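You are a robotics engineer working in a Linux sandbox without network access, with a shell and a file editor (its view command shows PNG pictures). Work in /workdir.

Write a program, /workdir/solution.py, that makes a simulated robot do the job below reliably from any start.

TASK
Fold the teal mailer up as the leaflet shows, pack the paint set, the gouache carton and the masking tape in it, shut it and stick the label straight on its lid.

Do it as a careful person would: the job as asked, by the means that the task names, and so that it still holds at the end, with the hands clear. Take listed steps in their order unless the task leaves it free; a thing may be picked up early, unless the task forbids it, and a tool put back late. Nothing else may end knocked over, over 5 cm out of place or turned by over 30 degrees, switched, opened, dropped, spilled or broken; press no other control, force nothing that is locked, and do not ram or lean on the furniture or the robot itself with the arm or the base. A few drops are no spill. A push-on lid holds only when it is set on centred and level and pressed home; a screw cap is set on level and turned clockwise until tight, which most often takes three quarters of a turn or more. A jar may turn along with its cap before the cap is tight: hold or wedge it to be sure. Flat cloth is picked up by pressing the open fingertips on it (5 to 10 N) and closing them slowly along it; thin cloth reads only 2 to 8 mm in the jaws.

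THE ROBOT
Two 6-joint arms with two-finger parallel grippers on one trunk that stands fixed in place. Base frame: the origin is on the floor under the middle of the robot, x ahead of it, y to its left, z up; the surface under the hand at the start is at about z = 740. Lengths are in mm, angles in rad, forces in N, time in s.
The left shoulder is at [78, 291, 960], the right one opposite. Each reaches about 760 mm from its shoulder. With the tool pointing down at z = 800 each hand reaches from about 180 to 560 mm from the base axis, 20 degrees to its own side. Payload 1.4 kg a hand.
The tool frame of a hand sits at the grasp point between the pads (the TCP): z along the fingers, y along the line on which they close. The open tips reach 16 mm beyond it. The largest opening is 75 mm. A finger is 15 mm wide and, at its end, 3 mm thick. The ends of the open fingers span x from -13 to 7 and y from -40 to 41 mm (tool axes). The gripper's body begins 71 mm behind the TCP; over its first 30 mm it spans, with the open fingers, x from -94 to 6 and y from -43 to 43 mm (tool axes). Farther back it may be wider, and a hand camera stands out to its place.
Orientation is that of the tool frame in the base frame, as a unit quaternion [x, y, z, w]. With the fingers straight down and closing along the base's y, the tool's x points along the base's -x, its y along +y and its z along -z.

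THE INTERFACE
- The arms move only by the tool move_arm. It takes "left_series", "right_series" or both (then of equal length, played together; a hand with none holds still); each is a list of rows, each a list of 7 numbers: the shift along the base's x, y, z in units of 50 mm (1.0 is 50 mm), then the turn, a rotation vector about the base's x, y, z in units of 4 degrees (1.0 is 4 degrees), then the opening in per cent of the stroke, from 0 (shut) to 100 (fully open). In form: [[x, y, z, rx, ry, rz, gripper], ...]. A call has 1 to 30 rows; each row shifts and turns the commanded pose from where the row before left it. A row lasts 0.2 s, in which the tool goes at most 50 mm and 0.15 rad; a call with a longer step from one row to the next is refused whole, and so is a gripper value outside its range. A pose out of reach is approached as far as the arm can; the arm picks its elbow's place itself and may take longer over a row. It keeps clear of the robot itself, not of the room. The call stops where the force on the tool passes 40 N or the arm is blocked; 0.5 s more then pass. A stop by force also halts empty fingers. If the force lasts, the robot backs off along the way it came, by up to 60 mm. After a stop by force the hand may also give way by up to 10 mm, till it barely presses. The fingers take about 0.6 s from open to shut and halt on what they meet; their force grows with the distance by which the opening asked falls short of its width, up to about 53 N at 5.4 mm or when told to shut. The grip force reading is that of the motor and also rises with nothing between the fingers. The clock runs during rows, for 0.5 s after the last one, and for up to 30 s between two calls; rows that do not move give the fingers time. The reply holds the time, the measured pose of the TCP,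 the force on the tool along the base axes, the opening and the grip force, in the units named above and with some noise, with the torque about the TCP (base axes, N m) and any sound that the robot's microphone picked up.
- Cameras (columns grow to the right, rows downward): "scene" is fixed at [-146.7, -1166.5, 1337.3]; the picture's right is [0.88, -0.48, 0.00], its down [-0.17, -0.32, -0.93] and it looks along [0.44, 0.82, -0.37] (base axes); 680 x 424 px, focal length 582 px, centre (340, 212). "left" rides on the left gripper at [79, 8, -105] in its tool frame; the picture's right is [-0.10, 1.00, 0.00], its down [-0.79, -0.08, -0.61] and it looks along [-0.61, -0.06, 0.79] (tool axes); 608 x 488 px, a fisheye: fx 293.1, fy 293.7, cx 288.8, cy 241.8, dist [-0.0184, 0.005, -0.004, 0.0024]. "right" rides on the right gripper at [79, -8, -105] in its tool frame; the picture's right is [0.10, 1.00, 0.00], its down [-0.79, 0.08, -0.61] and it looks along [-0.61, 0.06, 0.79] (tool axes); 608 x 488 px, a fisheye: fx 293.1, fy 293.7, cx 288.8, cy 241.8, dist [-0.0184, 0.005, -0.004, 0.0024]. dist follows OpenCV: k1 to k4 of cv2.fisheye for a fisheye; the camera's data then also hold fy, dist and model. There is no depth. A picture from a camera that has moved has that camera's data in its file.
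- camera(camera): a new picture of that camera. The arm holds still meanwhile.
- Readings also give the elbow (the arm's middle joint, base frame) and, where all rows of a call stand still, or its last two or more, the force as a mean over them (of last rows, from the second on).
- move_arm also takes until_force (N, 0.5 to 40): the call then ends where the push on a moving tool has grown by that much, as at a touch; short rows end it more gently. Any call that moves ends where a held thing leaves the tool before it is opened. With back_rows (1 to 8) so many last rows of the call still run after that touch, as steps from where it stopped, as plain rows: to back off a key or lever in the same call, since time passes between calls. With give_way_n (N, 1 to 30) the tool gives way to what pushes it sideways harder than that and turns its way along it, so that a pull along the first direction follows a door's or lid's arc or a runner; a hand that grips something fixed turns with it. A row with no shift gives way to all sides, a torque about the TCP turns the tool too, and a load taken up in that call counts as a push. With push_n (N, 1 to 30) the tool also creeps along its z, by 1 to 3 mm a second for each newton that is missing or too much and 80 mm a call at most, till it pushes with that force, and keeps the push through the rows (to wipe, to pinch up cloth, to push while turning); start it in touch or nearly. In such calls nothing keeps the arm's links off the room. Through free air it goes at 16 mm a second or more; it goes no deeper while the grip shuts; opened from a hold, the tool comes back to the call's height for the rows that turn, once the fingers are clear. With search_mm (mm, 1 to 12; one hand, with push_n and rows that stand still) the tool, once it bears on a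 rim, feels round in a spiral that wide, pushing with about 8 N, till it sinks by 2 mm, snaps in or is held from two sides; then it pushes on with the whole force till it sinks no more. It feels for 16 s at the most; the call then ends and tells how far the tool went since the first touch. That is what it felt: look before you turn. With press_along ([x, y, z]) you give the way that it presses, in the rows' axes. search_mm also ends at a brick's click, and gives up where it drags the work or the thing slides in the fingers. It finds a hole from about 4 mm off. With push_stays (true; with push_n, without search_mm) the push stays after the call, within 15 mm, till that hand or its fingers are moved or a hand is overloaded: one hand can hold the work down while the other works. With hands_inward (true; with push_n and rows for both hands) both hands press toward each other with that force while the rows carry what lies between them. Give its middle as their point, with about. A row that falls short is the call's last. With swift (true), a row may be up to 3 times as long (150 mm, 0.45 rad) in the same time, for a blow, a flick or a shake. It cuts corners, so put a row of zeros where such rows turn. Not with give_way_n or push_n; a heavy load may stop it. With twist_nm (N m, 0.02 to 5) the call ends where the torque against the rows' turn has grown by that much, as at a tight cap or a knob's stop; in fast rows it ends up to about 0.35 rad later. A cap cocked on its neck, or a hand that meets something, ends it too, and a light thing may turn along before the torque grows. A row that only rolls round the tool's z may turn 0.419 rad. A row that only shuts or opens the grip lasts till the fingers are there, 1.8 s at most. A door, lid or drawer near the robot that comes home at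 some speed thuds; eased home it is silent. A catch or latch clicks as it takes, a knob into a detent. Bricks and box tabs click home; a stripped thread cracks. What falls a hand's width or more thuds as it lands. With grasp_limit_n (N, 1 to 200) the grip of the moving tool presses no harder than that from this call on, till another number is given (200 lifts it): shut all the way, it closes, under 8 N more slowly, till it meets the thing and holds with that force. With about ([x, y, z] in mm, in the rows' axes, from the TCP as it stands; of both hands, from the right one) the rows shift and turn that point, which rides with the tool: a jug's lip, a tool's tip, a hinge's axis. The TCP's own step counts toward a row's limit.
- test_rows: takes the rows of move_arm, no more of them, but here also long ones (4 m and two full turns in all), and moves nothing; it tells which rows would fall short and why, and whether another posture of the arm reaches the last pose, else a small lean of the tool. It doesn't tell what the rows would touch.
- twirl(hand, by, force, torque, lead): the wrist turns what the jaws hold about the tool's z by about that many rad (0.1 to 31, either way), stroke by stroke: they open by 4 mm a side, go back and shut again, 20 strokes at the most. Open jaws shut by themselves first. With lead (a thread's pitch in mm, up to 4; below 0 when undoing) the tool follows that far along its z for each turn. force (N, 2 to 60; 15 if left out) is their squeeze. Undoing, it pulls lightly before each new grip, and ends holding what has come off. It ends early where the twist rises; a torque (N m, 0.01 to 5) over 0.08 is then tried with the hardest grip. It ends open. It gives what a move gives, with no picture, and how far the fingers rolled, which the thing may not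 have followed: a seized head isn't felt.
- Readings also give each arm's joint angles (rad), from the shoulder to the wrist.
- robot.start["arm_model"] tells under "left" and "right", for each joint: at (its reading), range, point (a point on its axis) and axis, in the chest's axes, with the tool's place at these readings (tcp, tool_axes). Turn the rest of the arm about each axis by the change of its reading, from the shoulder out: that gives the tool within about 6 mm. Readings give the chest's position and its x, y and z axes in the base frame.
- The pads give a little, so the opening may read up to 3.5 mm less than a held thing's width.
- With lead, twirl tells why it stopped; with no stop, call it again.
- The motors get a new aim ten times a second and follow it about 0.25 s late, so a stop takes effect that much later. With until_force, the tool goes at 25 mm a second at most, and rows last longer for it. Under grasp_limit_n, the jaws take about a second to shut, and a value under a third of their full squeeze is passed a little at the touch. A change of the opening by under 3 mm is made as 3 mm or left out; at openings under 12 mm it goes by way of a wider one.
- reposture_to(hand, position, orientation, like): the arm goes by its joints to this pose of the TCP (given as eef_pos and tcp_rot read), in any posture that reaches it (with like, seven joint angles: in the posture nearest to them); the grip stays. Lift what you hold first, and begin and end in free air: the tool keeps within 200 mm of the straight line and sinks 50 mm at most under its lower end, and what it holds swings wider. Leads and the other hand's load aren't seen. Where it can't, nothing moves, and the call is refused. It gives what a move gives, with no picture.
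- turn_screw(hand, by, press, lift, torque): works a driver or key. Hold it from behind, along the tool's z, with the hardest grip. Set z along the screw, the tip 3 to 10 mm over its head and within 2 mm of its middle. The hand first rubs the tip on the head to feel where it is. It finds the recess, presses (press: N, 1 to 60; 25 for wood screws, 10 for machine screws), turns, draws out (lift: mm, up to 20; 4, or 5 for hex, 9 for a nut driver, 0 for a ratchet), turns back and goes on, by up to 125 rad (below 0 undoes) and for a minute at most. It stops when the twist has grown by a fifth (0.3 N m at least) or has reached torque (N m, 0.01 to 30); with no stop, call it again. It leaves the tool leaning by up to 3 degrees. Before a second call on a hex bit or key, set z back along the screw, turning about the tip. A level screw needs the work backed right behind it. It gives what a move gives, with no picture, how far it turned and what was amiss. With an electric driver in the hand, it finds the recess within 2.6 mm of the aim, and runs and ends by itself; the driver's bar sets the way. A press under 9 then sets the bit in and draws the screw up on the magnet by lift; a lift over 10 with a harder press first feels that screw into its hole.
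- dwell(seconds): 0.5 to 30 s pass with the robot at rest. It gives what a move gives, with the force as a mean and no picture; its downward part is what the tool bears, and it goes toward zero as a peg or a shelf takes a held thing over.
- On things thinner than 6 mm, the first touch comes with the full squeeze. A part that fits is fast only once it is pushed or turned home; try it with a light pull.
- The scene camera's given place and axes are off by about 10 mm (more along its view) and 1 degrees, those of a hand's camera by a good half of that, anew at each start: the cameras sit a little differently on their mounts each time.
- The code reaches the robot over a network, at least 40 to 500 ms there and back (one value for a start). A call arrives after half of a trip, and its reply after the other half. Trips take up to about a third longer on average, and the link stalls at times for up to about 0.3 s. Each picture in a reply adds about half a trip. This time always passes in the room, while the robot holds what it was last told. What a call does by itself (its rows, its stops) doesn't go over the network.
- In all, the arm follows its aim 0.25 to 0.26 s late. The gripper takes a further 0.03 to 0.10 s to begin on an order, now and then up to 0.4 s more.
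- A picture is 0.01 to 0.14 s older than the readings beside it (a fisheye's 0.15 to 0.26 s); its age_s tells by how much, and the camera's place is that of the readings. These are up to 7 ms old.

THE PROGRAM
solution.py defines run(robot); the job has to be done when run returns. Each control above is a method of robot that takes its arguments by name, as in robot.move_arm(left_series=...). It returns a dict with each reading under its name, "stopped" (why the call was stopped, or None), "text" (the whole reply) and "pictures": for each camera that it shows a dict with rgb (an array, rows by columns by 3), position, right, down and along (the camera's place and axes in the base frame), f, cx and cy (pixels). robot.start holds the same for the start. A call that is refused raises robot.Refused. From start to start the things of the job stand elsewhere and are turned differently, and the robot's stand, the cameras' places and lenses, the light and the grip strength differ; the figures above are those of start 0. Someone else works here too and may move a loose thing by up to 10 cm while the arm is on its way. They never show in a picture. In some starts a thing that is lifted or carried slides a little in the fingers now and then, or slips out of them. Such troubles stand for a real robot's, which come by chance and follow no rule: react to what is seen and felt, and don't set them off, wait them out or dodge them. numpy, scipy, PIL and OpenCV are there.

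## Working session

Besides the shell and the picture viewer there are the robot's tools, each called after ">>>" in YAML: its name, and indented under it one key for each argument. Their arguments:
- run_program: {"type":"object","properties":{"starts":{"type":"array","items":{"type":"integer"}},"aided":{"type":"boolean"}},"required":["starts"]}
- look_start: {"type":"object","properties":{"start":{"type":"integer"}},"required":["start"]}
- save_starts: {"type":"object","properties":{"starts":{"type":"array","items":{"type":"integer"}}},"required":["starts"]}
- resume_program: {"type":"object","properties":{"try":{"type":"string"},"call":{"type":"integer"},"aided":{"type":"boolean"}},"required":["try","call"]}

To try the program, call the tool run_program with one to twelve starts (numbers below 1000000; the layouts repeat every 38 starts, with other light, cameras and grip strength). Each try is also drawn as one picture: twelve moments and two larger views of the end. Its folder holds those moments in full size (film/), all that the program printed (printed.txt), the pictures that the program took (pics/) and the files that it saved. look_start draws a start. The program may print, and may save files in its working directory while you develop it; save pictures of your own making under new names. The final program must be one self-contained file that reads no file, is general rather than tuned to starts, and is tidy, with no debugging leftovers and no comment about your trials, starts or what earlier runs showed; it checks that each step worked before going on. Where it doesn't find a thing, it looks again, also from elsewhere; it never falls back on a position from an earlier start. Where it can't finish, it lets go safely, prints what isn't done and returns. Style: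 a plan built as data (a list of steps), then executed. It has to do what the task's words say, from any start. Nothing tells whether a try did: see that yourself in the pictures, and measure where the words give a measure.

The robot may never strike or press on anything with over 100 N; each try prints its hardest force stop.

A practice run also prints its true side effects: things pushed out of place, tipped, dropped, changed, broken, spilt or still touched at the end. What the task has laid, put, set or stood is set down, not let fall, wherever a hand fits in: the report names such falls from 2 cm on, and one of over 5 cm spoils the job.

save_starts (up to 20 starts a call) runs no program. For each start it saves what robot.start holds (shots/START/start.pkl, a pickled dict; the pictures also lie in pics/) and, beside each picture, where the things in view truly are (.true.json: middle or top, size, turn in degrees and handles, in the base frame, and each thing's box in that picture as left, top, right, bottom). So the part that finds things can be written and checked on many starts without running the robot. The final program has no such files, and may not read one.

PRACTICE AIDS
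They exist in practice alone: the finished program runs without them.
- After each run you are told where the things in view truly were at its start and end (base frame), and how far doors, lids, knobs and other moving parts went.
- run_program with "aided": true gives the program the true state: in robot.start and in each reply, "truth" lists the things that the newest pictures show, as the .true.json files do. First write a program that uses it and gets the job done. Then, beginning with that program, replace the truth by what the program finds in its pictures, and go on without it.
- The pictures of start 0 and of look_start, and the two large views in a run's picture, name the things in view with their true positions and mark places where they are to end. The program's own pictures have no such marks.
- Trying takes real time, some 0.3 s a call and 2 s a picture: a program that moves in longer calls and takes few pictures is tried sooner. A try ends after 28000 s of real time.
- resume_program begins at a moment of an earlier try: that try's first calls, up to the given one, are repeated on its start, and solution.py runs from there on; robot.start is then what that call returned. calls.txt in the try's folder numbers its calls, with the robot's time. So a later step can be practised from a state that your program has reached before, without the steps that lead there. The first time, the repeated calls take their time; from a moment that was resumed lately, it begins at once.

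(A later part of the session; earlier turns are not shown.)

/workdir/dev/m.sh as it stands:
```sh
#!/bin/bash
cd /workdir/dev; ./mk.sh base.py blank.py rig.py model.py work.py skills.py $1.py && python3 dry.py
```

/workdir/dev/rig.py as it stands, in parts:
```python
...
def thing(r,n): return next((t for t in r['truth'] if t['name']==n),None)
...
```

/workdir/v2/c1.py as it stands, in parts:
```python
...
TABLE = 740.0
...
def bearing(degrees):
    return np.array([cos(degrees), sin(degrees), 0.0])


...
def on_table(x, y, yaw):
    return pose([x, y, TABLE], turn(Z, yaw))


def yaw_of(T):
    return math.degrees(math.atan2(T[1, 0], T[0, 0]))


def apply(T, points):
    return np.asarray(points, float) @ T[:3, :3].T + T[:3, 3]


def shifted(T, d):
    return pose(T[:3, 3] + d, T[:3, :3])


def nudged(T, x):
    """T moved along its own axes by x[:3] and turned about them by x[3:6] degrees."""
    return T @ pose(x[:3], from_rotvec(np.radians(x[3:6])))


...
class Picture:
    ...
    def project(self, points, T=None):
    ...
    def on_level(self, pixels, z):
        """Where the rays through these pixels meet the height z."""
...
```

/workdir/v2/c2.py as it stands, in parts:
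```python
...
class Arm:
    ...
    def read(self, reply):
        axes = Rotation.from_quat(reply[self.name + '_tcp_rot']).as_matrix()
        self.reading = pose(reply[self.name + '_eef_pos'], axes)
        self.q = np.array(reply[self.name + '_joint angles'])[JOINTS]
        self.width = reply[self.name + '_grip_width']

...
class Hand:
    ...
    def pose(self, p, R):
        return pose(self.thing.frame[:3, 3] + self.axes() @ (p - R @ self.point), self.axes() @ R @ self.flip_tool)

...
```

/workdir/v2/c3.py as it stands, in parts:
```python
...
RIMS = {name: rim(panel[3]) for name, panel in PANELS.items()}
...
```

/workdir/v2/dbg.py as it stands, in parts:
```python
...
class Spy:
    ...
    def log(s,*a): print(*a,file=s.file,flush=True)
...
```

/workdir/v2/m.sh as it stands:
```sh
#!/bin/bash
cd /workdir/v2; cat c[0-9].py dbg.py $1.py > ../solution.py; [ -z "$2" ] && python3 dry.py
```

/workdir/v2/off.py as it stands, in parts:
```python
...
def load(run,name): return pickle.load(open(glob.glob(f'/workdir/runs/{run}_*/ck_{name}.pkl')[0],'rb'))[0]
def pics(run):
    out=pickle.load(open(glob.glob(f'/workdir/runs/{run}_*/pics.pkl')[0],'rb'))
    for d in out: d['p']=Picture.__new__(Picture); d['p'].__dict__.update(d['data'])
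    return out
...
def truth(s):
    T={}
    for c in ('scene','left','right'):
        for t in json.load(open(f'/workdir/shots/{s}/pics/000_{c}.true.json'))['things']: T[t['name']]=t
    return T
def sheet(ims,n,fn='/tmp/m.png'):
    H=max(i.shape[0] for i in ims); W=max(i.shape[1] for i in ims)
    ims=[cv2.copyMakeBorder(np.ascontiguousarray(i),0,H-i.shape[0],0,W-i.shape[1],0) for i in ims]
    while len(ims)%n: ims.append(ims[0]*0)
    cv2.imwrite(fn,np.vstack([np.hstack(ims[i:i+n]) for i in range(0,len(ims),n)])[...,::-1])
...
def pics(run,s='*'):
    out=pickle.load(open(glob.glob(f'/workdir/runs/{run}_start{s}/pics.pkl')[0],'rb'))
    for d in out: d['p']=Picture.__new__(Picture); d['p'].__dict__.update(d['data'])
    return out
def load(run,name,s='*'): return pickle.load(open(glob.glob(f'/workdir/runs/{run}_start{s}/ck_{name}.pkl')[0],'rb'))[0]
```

View /tmp/m.png

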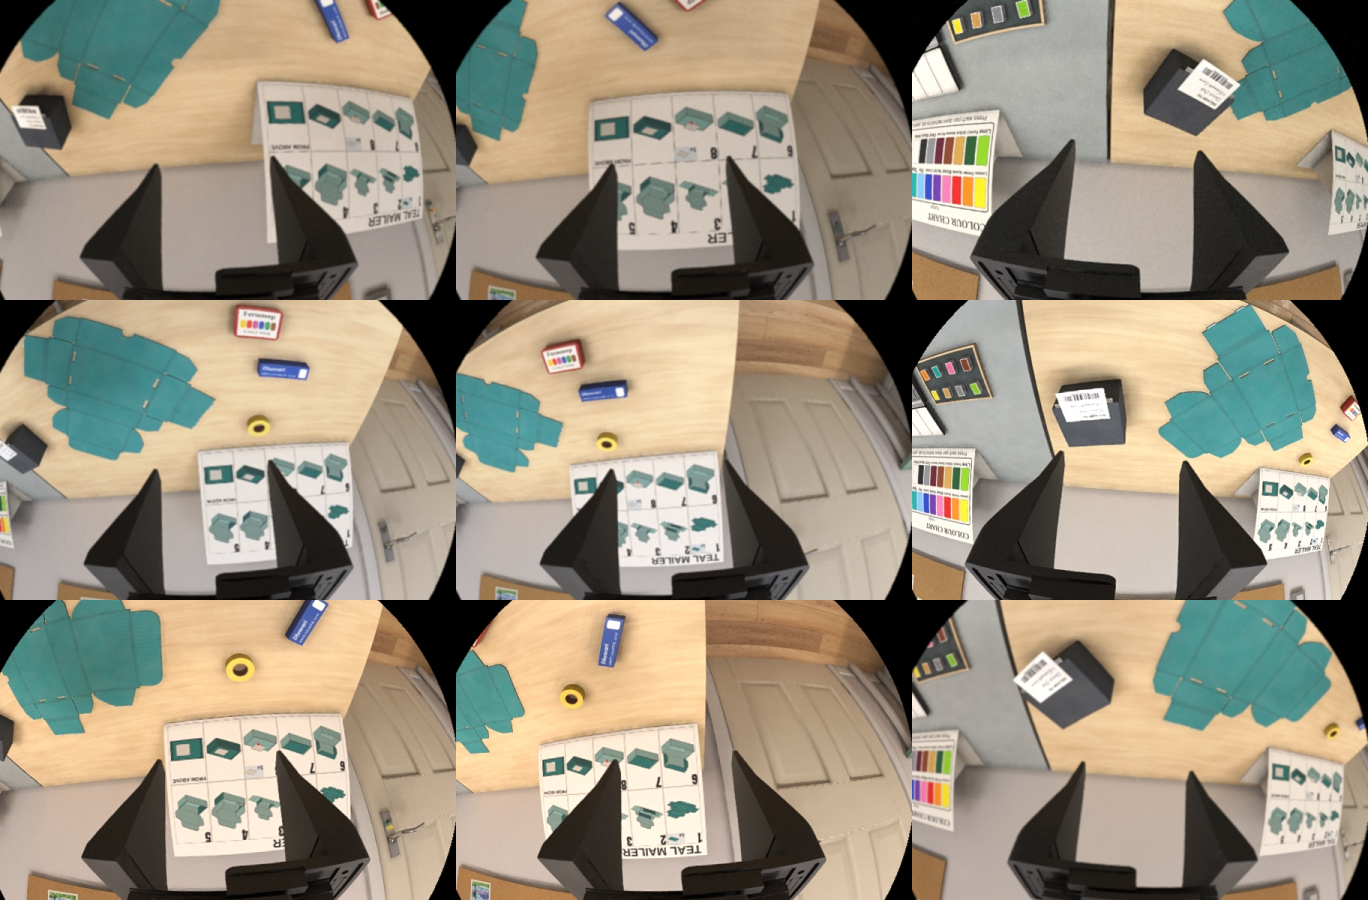

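```bash
mkdir -p /workdir/v3 && cd /workdir/v3 && cp ../v2/{c1,c2,c3,c4}.py ../v2/{dbg,dry,drypatch,off,p,lib}.py ../v2/*.sh . && sed -i 's/v2/v3/g' *.py *.sh && cat > d1.py <<'E'


# ---------------------------------------------------------------- the other things

def block(length, width, height, corner=0.0):
    """Points round the top and the foot of a block with rounded corners."""
    ring = [np.sign(bearing(a)) * [length / 2 - corner, width / 2 - corner, 0] + corner * bearing(a)
            for a in np.arange(7.5, 360, 15)]
    return np.r_[ring, ring + Z * height]


class Thing:
    """A small rigid thing: its shape, its colour and where it is taken to be."""

    def __init__(self, name, size, corner, colour):
        self.name, self.size, self.colour = name, np.array(size, float), colour
        self.points, self.round, self.frame = block(*size, corner), corner == size[0] / 2, None


def tints(picture):
    """Brightness and two colour ratios of each pixel, all taken against the table top's."""
    rgb = cv2.GaussianBlur(picture.rgb, (0, 0), 0.6).astype(np.float32) + 6
    r, g, b = np.moveaxis(rgb, -1, 0)
    layers = np.log(np.stack([g, r / g, g / b]))
    wood = (r > 1.15 * b) & (r > g) & (g > b)
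    wood &= g >= np.percentile(g[wood], 60) if wood.any() else False
    return layers - (np.median(layers[:, wood], 1) if wood.any() else np.array([5.3, 0.15, 0.28]))[:, None, None]


COLOURS = {
    'red': lambda light, warm, yellow: (warm > 0.3) & (yellow < 0.15) & (light > -2.6),
    'blue': lambda light, warm, yellow: (yellow < -0.65) & (warm < -0.25) & (light > -2.2),
    'yellow': lambda light, warm, yellow: (yellow > 0.33) & (warm < 0.2) & (light > -1.2),
    'white': lambda light, warm, yellow: (light > -0.35) & (yellow < -0.13) & (warm < -0.04) & (warm > -0.3),
    'table': lambda light, warm, yellow: (light > -0.6) & (np.abs(yellow) < 0.09) & (np.abs(warm) < 0.06),
    'dark': lambda light, warm, yellow: light < -0.7,
}
COMPASS = np.array([bearing(a)[:2] for a in range(0, 360, 10)]).T


def patches(picture, colour):
    """The convex outlines of a picture's patches of one colour."""
    mask = np.uint8(COLOURS[colour](*tints(picture)))
    if colour == 'white':
        mask = cv2.morphologyEx(mask, cv2.MORPH_OPEN, np.ones((2, 2)), anchor=(0, 0))
    count, groups = cv2.connectedComponents(cv2.dilate(mask, np.ones((5, 5))))
    found = [np.argwhere((groups == k) & (mask > 0))[:, ::-1] for k in np.nonzero(np.bincount(groups[mask > 0]) > 40)[0]]
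    return [cv2.convexHull(np.int32(pixels))[:, 0].astype(float) for pixels in found]


def fit_outline(picture, hull, points, frame, spread=(1e3, 1e3, 0, 0, 0, 1e3)):
    """Moves a frame, within a spread along and about its axes, till the points fill a hull; also gives the misfit in mm."""
    seen = (hull @ COMPASS).max(0)
    scale = norm(frame[:3, 3] - picture.pose[:3, 3]) / picture.focal[0]

    def misfit(x):
        shown = (picture.project(apply(nudged(frame, x[:6] * np.sign(spread)), points)) @ COMPASS).max(0)
        return np.r_[shown - seen + x[6], x / np.r_[np.maximum(spread, 1e-2), 0.7]]

    x = least_squares(misfit, np.zeros(7), loss='soft_l1', max_nfev=15).x
    fit = least_squares(misfit, x, loss='cauchy', max_nfev=10)
    return nudged(frame, fit.x[:6] * np.sign(spread)), np.abs(fit.fun[:len(seen)] - fit.x[6] / 2).mean() * scale


def find_thing(picture, thing, level, within):
    """The frame of a thing that lies at a height, at a place which passes a test; None if it is not to be seen."""
    best = (2.5, None)
    for hull in patches(picture, thing.colour):
        top = picture.on_level(hull, TABLE + level + thing.size[2] * 0.7)
        (x, y), sides, yaw = cv2.minAreaRect(np.float32(top[:, :2]))
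        if 0.7 < max(sides) / thing.size[0] < 2 and within(x, y):
            for angle in [0] if thing.round else (yaw, yaw + 90):
                frame, misfit = fit_outline(picture, hull, thing.points, shifted(on_table(x, y, angle), Z * level))
                best = min(best, (misfit, frame), key=lambda b: b[0])
    return best[1]


CELL = 10
FLOOR_PLAN = np.stack([*np.mgrid[100:860:CELL, -700:800:CELL], np.full((76, 150), TABLE)], -1)


def table_top(pictures, things):
    """Which cells of the floor plan are table: those that look it, and those under the mailer and the things."""
    cells = np.zeros(FLOOR_PLAN.shape[:2], np.uint8)
    for picture in pictures:
        mask = np.float32(COLOURS['table'](*tints(picture)))
        uv = np.float32(picture.project(FLOOR_PLAN))
        cells |= cv2.remap(cv2.blur(mask, (3, 3)), uv[..., 0], uv[..., 1], cv2.INTER_LINEAR) > 0.7
    cells = cv2.morphologyEx(cells, cv2.MORPH_OPEN, np.ones((3, 3)))
    for points in things:
        cv2.fillConvexPoly(cells, cv2.convexHull(np.int32((points - FLOOR_PLAN[0, 0])[:, 1::-1] / CELL + 0.5)), 1)
    _, groups, stats, _ = cv2.connectedComponentsWithStats(cv2.morphologyEx(cells, cv2.MORPH_CLOSE, np.ones((5, 5))), connectivity=4)
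    return groups == 1 + stats[1:, cv2.CC_STAT_AREA].argmax()
E
sed -i "s#glob.glob('/workdir/v3/c\[0-9\].py')#glob.glob('/workdir/v3/[cd][0-9].py')#" off.py; cp ../v2/c5.py c5.py
cat > /tmp/t1.py <<'E'
exec(open('/workdir/v3/off.py').read())
TH=[Thing('paint set',(72,54,21),3,'red'),Thing('gouache carton',(92,28,22),0,'blue'),Thing('masking tape',(50,50,19),25,'yellow'),Thing('label',(80,66,0),0,'white')]
ims=[]
for s in (33,10,4,0,25,27,35,16):
    P=pics('126',s); j=load('126','seen',s); T=truth(s); o=[]
    for th in TH:
        t=T[th.name]; F=j.gauge@on_table(*t['centre'][:2],t['yaw']); o.append('|')
        for d in (P[-6:-3] if th.name!='label' else P[-3:]):
            f=find_thing(d['p'],th,75*(th.name=='label'),lambda x,y:100<x<750 and (y>-200 if th.name!='label' else -620<y<-100))
            if f is None: o.append('-')
            else: D=inv(F)@f; o.append('%.0f,%.0f,%.0f'%(D[0,3],D[1,3],0 if th.round else (yaw_of(D)+90)%180-90))
    print(s,*o)
    cells=table_top([P[-4]['p'],P[-1]['p']],[apply(j.mailer.frame,r[0]) for r in RIMS.values()])
    ims.append(cv2.resize(np.uint8(cells[::-1,::-1,None]*np.array([255,220,160])),None,fx=2,fy=2,interpolation=0))
sheet(ims,4)
E
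time python3 /tmp/t1.py
```

```text
Traceback (most recent call last):
  File "/tmp/t1.py", line 1, in <module>
    exec(open('/workdir/v3/off.py').read())
    ~~~~^^^^^^^^^^^^^^^^^^^^^^^^^^^^^^^^^^^
  File "<string>", line 3, in <module>
  File "/workdir/v3/c1.py", line 9, in <module>
    import cv3
ModuleNotFoundError: No module named 'cv3'

real	0m0.052s
user	0m0.040s
sys	0m0.008s
```

View /tmp/m.png

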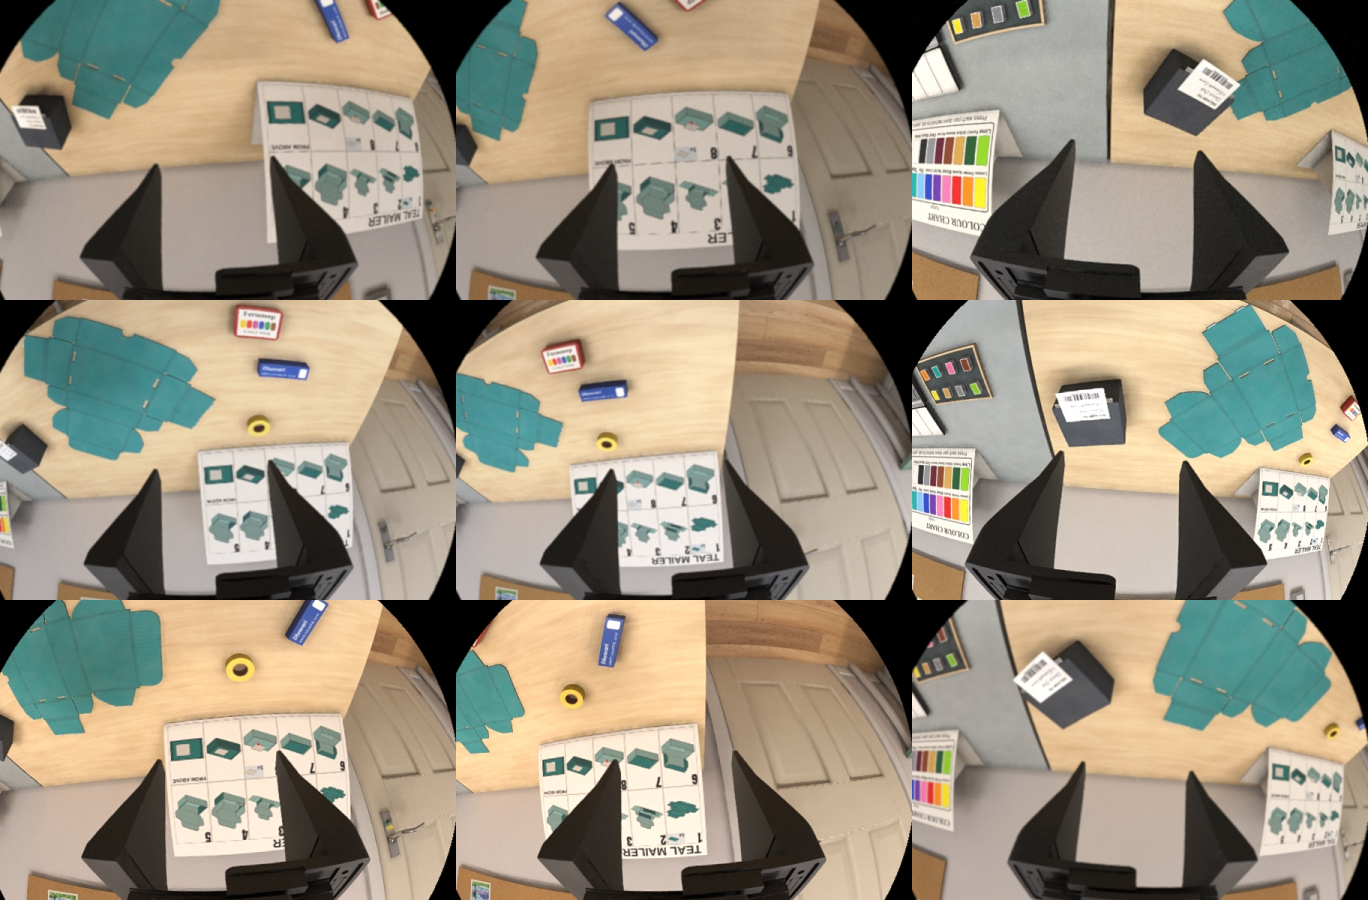

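```bash
cd /workdir/v3 && sed -i 's/cv3/cv2/g' *.py *.sh && ls -la && cat m.sh && wc -l *.py && cat /tmp/t1.py
```

```text
total 104
drwxr-xr-x  2 agent agent  4096 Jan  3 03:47 .
drwxr-xr-x 10 agent agent  4096 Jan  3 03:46 ..
-rw-r--r--  1 agent agent  4215 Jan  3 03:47 c1.py
-rw-r--r--  1 agent agent 13199 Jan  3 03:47 c2.py
-rw-r--r--  1 agent agent  9030 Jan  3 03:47 c3.py
-rw-r--r--  1 agent agent  2803 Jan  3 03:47 c4.py
-rw-r--r--  1 agent agent  2475 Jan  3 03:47 c5.py
-rw-r--r--  1 agent agent  4857 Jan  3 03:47 d1.py
-rw-r--r--  1 agent agent  9358 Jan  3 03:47 dbg.py
-rw-r--r--  1 agent agent  1252 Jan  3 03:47 dry.py
-rw-r--r--  1 agent agent   178 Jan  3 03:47 drypatch.py
-rwxr-xr-x  1 agent agent   192 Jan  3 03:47 f.sh
-rw-r--r--  1 agent agent   758 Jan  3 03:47 lib.py
-rwxr-xr-x  1 agent agent   103 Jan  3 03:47 m.sh
-rw-r--r--  1 agent agent  3866 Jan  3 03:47 off.py
-rw-r--r--  1 agent agent   462 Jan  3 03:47 p.py
-rwxr-xr-x  1 agent agent   266 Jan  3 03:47 t.sh
#!/bin/bash
cd /workdir/v3; cat c[0-9].py dbg.py $1.py > ../solution.py; [ -z "$2" ] && python3 dry.py
  143 c1.py
  269 c2.py
  180 c3.py
   62 c4.py
   55 c5.py
   93 d1.py
  148 dbg.py
   24 dry.py
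    4 drypatch.py
   14 lib.py
   64 off.py
    7 p.py
 1063 total
exec(open('/workdir/v3/off.py').read())
TH=[Thing('paint set',(72,54,21),3,'red'),Thing('gouache carton',(92,28,22),0,'blue'),Thing('masking tape',(50,50,19),25,'yellow'),Thing('label',(80,66,0),0,'white')]
ims=[]
for s in (33,10,4,0,25,27,35,16):
    P=pics('126',s); j=load('126','seen',s); T=truth(s); o=[]
    for th in TH:
        t=T[th.name]; F=j.gauge@on_table(*t['centre'][:2],t['yaw']); o.append('|')
        for d in (P[-6:-3] if th.name!='label' else P[-3:]):
            f=find_thing(d['p'],th,75*(th.name=='label'),lambda x,y:100<x<750 and (y>-200 if th.name!='label' else -620<y<-100))
            if f is None: o.append('-')
            else: D=inv(F)@f; o.append('%.0f,%.0f,%.0f'%(D[0,3],D[1,3],0 if th.round else (yaw_of(D)+90)%180-90))
    print(s,*o)
    cells=table_top([P[-4]['p'],P[-1]['p']],[apply(j.mailer.frame,r[0]) for r in RIMS.values()])
    ims.append(cv2.resize(np.uint8(cells[::-1,::-1,None]*np.array([255,220,160])),None,fx=2,fy=2,interpolation=0))
sheet(ims,4)
```

```bash
cd /workdir/v3 && cat c1.py c2.py
```

```text
"""Folds a roll-end mailer, packs it, shuts it and labels it.

Lengths are in mm, forces in N, joint angles in rad and all other angles in degrees.
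The mailer's frame has its origin under the middle of the base, x to the right and y to the back wall.
"""
import math
import re

import cv2
import numpy as np
from numpy.linalg import inv, norm
from scipy.optimize import least_squares
from scipy.spatial.transform import Rotation

TABLE = 740.0
X, Y, Z = np.eye(3)
ZERO = np.zeros(3)


class Trouble(Exception):
    """Something did not go as it should."""


# ---------------------------------------------------------------- geometry

def unit(v):
    return np.asarray(v, float) / norm(v)


def sin(degrees):
    return math.sin(math.radians(degrees))


def cos(degrees):
    return math.cos(math.radians(degrees))


def bearing(degrees):
    return np.array([cos(degrees), sin(degrees), 0.0])


def wrap(degrees):
    return (degrees + 180) % 360 - 180


def from_rotvec(v):
    return cv2.Rodrigues(np.array(v, float))[0]


def to_rotvec(R):
    return cv2.Rodrigues(np.ascontiguousarray(R))[0].ravel()


def turn(axis, degrees):
    return from_rotvec(unit(axis) * math.radians(degrees))


def pose(p, R=np.eye(3)):
    T = np.eye(4)
    T[:3, :3], T[:3, 3] = R, p
    return T


def about(p, R):
    """The turn R about the point p."""
    return pose(p - R @ p, R)


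def on_table(x, y, yaw):
    return pose([x, y, TABLE], turn(Z, yaw))


def yaw_of(T):
    return math.degrees(math.atan2(T[1, 0], T[0, 0]))


def apply(T, points):
    return np.asarray(points, float) @ T[:3, :3].T + T[:3, 3]


def shifted(T, d):
    return pose(T[:3, 3] + d, T[:3, :3])


def nudged(T, x):
    """T moved along its own axes by x[:3] and turned about them by x[3:6] degrees."""
    return T @ pose(x[:3], from_rotvec(np.radians(x[3:6])))


def difference(A, B):
    """The shift and the rotation vector that take B to A."""
    return A[:3, 3] - B[:3, 3], to_rotvec(A[:3, :3] @ B[:3, :3].T)


def blend(A, B, t):
    d, w = difference(B, A)
    return pose(A[:3, 3] + d * t, from_rotvec(w * t) @ A[:3, :3])


def aim(toward, tilt, camera):
    """Tool axes: fingers down with the hand camera on one bearing, then tilted to point toward another."""
    x = bearing(camera)
    return turn(np.cross(bearing(toward), Z), tilt) @ np.c_[x, np.cross(-Z, x), -Z]


class Picture:
    """A picture with the lens and the pose of the camera that took it."""

    def __init__(self, data):
        self.rgb = data['rgb']
        self.focal = np.array([data['f'], data.get('fy', data['f'])])
        self.centre = np.array([data['cx'], data['cy']])
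        self.fisheye = np.array(data['dist']) if data.get('model') == 'fisheye' else None
        axes = np.c_[data['right'], data['down'], data['along']]
        self.pose = pose(data['position'], Rotation.from_matrix(axes).as_matrix())

    def stretch(self, angle):
        return np.polyval(np.r_[self.fisheye[::-1], 1], np.minimum(angle ** 2, 2.5))

    def project(self, points, T=None):
        T = self.pose if T is None else T
        p = (np.asarray(points, float) - T[:3, 3]) @ T[:3, :3]
        if self.fisheye is None:
            return p[..., :2] / np.maximum(p[..., 2:], 1.0) * self.focal + self.centre
        r = norm(p[..., :2], axis=-1, keepdims=True) + 1e-9
        angle = np.arctan2(r, p[..., 2:])
        return p[..., :2] / r * angle * self.stretch(angle) * self.focal + self.centre

    def on_level(self, pixels, z):
        """Where the rays through these pixels meet the height z."""
        x = (np.asarray(pixels, float) - self.centre) / self.focal
        angle = r = norm(x, axis=-1, keepdims=True) + 1e-9
        for _ in range(5):
            angle = np.arctan(r) if self.fisheye is None else r / self.stretch(angle)
        rays = np.concatenate([x / r * np.sin(angle), np.cos(angle)], -1) @ self.pose[:3, :3].T
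        return self.pose[:3, 3] + rays * (z - self.pose[2, 3]) / rays[..., 2:]

    def sample(self, pixels):
        """Colours at a two-dimensional array of pixels; black outside the picture."""
        uv = np.asarray(pixels, np.float32)
        return cv2.remap(self.rgb.astype(np.float32), uv[..., 0], uv[..., 1], cv2.INTER_LINEAR)


# ---------------------------------------------------------------- the arms

JOINTS = [0, 1, 3, 4, 5, 6]                                     # the readings that belong to real joints
STIFFNESS = np.array([80, 80, 80, 10, 10, 10]) * 1000.0         # of the motors, N mm a radian
FLEX = np.array([0.14, 0.14, 0.14, 0.07, 0.07, 0.02])           # unread give, as a share of the motors' give
STICTION = np.radians([0.14, 0.33, 0.27, 0.25, 0.24, 0.16])     # how far a moving joint trails its command
TIP = np.array([-2.0, 0.0, 15.0])                               # the middle of the shut fingertips, tool axes
OPEN_TIPS = np.array([[5.5, -39.0, 15.0], [5.5, 39.6, 15.0]])   # their corners as the hand camera sees them open
OPEN = 75.0


class Arm:
    """One arm: its fitted kinematics, its latest readings and what it was last told."""
    holding = adrift = False

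    def __init__(self, start, name):
        self.name, self.side = name, 1 if name == 'left' else -1
        model = start['arm_model'][name]
        chest = pose(start['chest position'], np.array(start['chest axes']).T)
        self.rest = np.array(model['at'])[JOINTS]
        self.limits = np.array(model['range'])[JOINTS].T
        self.points = apply(chest, model['point'])[JOINTS]
        self.axes = np.array([unit(chest[:3, :3] @ model['axis'][j]) for j in JOINTS])
        self.tool = chest @ pose(model['tcp'], Rotation.from_matrix(np.array(model['tool_axes']).T).as_matrix())
        self.read(start)
        self.given_mount = inv(self.reading) @ Picture(start['pictures'][name]).pose
        self.trim, self.lead = np.zeros(6), np.zeros(6)
        self.point, self.grip, self.holding = TIP, min(self.width, OPEN), False
        self.forget_commands()
        self.adopt(np.zeros(18))

    def read(self, reply):
        axes = Rotation.from_quat(reply[self.name + '_tcp_rot']).as_matrix()
        self.reading = pose(reply[self.name + '_eef_pos'], axes)
        self.q = np.array(reply[self.name + '_joint angles'])[JOINTS]
        self.width = reply[self.name + '_grip_width']

    def forget_commands(self):
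        self.sent, self.target = self.reading, self.q
        self.push, self.bend = ZERO, np.zeros(6)

    def adopt(self, fit):
        """Takes on joint offsets (6), a shift and a turn of the whole arm (6) and of its camera (6)."""
        self.fit, self.offsets = fit, np.radians(fit[:6])
        self.stand = shifted(about(self.points[0], from_rotvec(np.radians(fit[9:12]))), fit[6:9])
        self.mount = nudged(self.given_mount, fit[12:])

    def nominal(self, q):
        """The tool pose, joint points and joint axes that the controller reckons with."""
        T, points, axes = np.eye(4), [], []
        for point, axis, angle in zip(self.points, self.axes, q - self.rest):
            points.append(apply(T, point))
            axes.append(T[:3, :3] @ axis)
            T = T @ about(point, from_rotvec(axis * angle))
        return T @ self.tool, np.array(points), np.array(axes)

    def actual(self, q):
        """The real tool pose at these readings, with the offsets and the sag, and its Jacobian."""
        T, points, axes = self.nominal(q)
        places = np.array([points[1:3].mean(0), points[2:4].mean(0), points[4], apply(T, [-35, 0, -110])])
        weights = np.array([12, 12, 4.4, 11]) * (np.array([1, 2, 3, 5]) >= np.arange(6)[:, None])
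        moments = np.cross(weights @ places - weights.sum(1)[:, None] * points, -Z)
        T, points, axes = self.nominal(q + self.offsets + (moments * axes).sum(1) * FLEX / STIFFNESS)
        return self.stand @ T, np.r_[np.cross(axes, T[:3, 3] - points).T, axes.T]

    def solve(self, T, q, lever=200.0, margin=0.0):
        """Joint angles near q that bring the real tool to T, and the distance left."""
        low, high = self.limits[0] + margin, self.limits[1] - margin
        scale = np.repeat([1, lever], 3)
        for _ in range(50):
            now, J = self.actual(q)
            error, J = np.concatenate(difference(T, now)) * scale, J * scale[:, None]
            if norm(error) < 0.05:
                break
            for _ in range(2):
                step = np.linalg.solve(J.T @ J + 25 * np.eye(6), J.T @ error)
                J = J * ~((q <= low) & (step < 0) | (q >= high) & (step > 0))
            if np.abs(step).max() < 1e-4:
                break
            q = np.clip(q + step * min(1, 0.4 / np.abs(step).max()), low, high)
        return q, norm(error)

    def reaches(self, T, margin=0.15):
        q, left = self.solve(T, self.rest, margin=margin)
        return left < 1 and q[2] > 0.55

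    def loaded(self):
        """The joint readings with the give that the present load adds to them unread."""
        return self.q + FLEX * (self.q - self.target - self.bend)

    def now(self):
        return self.actual(self.loaded())[0]

    def goal(self):
        return self.actual(self.target)[0]

    def point_jacobian(self, q):
        T, J = self.actual(q)
        return J[:3] + np.cross(J[3:].T, T[:3, :3] @ self.point).T

    def give(self):
        """The compliance at the working point, mm a newton, in base axes."""
        J = self.point_jacobian(self.target)
        return J * (1 + FLEX) / STIFFNESS @ J.T

    def command(self, q, push):
        """The pose to ask for so that the joints end at q while the working point pushes with this force."""
        bend = self.point_jacobian(q).T @ push * (1 + FLEX) / STIFFNESS
        self.lead = np.clip(self.lead + (q + bend - self.target - self.bend) / 0.002, -1, 1)
        self.target, self.bend, self.push = q, bend, push
        return self.nominal(q + bend + self.trim + STICTION * self.lead)[0]

    def row(self, T, push, grip):
        """One row of move_arm toward the real pose T."""
        (q, left), self.grip = self.solve(T, self.target), grip
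        if left > 5:
            raise Trouble(f'the {self.name} hand cannot reach {T[:3, 3].round()}')
        d, w = difference(self.command(q, push), self.sent)
        if norm(d) < 0.1 and norm(w) < 1e-3:
            d = w = ZERO
        d, w = d * 49.5 / max(norm(d), 49.5), w * 0.148 / max(norm(w), 0.148)
        self.sent = pose(self.sent[:3, 3] + d, from_rotvec(w) @ self.sent[:3, :3])
        return [float(v) for v in (*d / 50, *np.degrees(w) / 4, 100 * self.grip / OPEN)]


def rows_needed(A, f, B, g, step):
    """How many rows take a tool from pose A and push f to B and g; it slows down where it comes into touch."""
    d, w = difference(B, A)
    most = (min(step, 3.5), 0.13, 1) if g.any() and not f.any() else (step, min(0.13, step / 120), 3)
    return max(1, math.ceil(max(norm(v) / m for v, m in zip((d, w, g - f), most)) - 0.01))


class Rig:
    """Both arms and the cameras."""
    clicks = 0

    def __init__(self, robot):
        self.robot, self.clicks = robot, 0
        self.left, self.right = self.arms = [Arm(robot.start, name) for name in ('left', 'right')]

    def move(self, ways, step=30, rest=0, **options):
        """Plays ways {arm: [(pose, push, opening), ...]} together, step mm a row, then stands for some rows."""
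        stops = {arm: [(arm.goal(), arm.push, arm.grip)] + way for arm, way in ways.items()}
        dense = {arm: [] for arm in ways}
        for k in range(1, max(map(len, stops.values()))):
            legs = {arm: (way[min(k, len(way)) - 1], way[min(k, len(way) - 1)]) for arm, way in stops.items()}
            n = max(rows_needed(*first[:2], *last[:2], step) for first, last in legs.values())
            for arm, ((A, f, u), (B, g, v)) in legs.items():
                dense[arm] += [(blend(A, B, t), f + (g - f) * t, u + (v - u) * t) for t in np.arange(1, n + 1) / n]
        self.play({arm: way + way[-1:] * rest for arm, way in dense.items()}, options)

    def play(self, ways, options):
        """Sends ways with one stop a row. A panel that springs out of open jaws halts both arms; they go on from there."""
        while any(ways.values()):
            standing = {arm: [(arm.goal(), arm.push, arm.grip)] for arm in self.arms}
            halt = self.send({arm.name + '_series': [arm.row(*stop) for stop in way[:30]]
                              for arm, way in ways.items()}, options)
            if halt:
                self.move({**standing, **{arm: [way[halt - 1]] for arm, way in ways.items()}}, step=10)
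            ways = {arm: way[halt or 30:] for arm, way in ways.items()}

    def send(self, rows, options):
        """Plays rows; gives the number of the row in which a harmless halt came, if one did."""
        reply = self.robot.move_arm(**rows, **options)
        stopped, self.clicks = reply['stopped'], self.clicks + reply['text'].count('click')
        for arm in self.arms:
            before = arm.reading
            arm.read(reply)
            if stopped or arm.name + ' hand out of reach' in reply['text']:
                arm.forget_commands()
                arm.sent, arm.adrift = arm.reading if arm.name + '_series' in rows else before, True
        halt = re.search(r'row (\d+) \((\w+) hand\): the held thing left', stopped or '')
        if halt and not getattr(self, halt[2]).holding:
            return int(halt[1])
        if stopped or 'out of reach' in reply['text']:
            raise Trouble(f"a move was cut short: {stopped or 'out of reach'}")

    def travel(self, arm, poses):
        """Takes a free hand straight through these poses, turning it as its joints allow."""
        way, q = [], arm.target
        for T in poses:
            goal = arm.solve(T, arm.rest, lever=40, margin=0.03)[0]
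            start = arm.actual(q)[0]
            d, w = difference(arm.actual(goal)[0], start)
            n = math.ceil(max(norm(d) / 36, norm(w) / 0.11, np.abs(goal - q).max() / 0.15, 0.1))
            for t in np.arange(1, n + 1) / n:
                between = q + (goal - q) * t
                straight = pose(start[:3, 3] + d * t, arm.actual(between)[0][:3, :3])
                way.append((arm.actual(arm.solve(straight, between, lever=40, margin=0.03)[0])[0], ZERO, arm.grip))
            q = goal
        self.move({arm: way}, step=42, rest=1)
        if arm.adrift:
            self.anchor(arm)

    def anchor(self, arm):
        """After a stop the commanded pose is only roughly known; this sets it outright."""
        try:
            arm.read(self.robot.reposture_to(
                hand=arm.name, position=arm.sent[:3, 3].tolist(), like=np.insert(arm.q, 2, 0).tolist(),
                orientation=Rotation.from_matrix(arm.sent[:3, :3]).as_quat().tolist()))
            arm.adrift = False
        except self.robot.Refused:
            pass

    def look(self, arm):
        picture = Picture(self.robot.camera(camera=arm.name)['pictures'][arm.name])
        picture.pose = arm.now() @ arm.mount
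        return picture


class Hand:
    """An arm that works in the frame of a thing; with mirror -1 that frame's x is read the other way round."""

    def __init__(self, rig, arm, thing, mirror=1):
        self.rig, self.arm, self.thing = rig, arm, thing
        self.flip, self.flip_tool = np.diag([mirror, 1.0, 1.0]), np.diag([1.0, mirror, 1.0])
        self.work_with(TIP)

    def work_with(self, point):
        """Makes this point of the tool the one that places and pushes refer to."""
        self.point, self.arm.point = np.array(point, float), self.flip_tool @ point

    def axes(self):
        return self.thing.frame[:3, :3] @ self.flip

    def pose(self, p, R):
        return pose(self.thing.frame[:3, 3] + self.axes() @ (p - R @ self.point), self.axes() @ R @ self.flip_tool)

    def local(self, T):
        """The working point and the tool axes of a tool pose."""
        R = self.axes().T @ T[:3, :3] @ self.flip_tool
        return self.axes().T @ (T[:3, 3] - self.thing.frame[:3, 3]) + R @ self.point, R

    def tip(self):
        return self.local(self.arm.now())[0]

    def goal(self):
        return self.local(self.arm.goal())

    def way(self, *stops):
        """Stops are (place, tool axes), followed by a push and an opening where these are wanted."""
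        def stop(p, R, push=ZERO, grip=self.arm.grip):
            return self.pose(np.array(p, float), R), self.axes() @ push, grip

        return {self.arm: [stop(*s) for s in stops]}

    def move(self, *stops, step=20, rest=0, grip=None, **options):
        if grip is not None:
            self.arm.grip = grip
        self.rig.move(self.way(*stops), step, rest, **options)

    def push(self, force, **options):
        self.move((*self.goal(), np.array(force, float)), **{'rest': 1, **options})

    def go(self, p, R, over=0, back=30, grip=None):
        """Rises to a height, crosses over, and comes in along the fingers."""
        if grip is not None:
            self.arm.grip = grip
        start, near = self.arm.goal(), self.pose(p - R[:, 2] * back, R)
        z = max(start[2, 3], near[2, 3], TABLE + over)
        self.rig.travel(self.arm, [shifted(T, Z * (z - T[2, 3])) for T in (start, near)] + [near])
        if back:
            self.move((p, R), step=12, rest=1)

    def withdraw(self, distance):
        """Eases off and backs out along the fingers."""
        p, R = self.goal()
        self.move((p, R), (p - R[:, 2] * distance, R), step=15)
```

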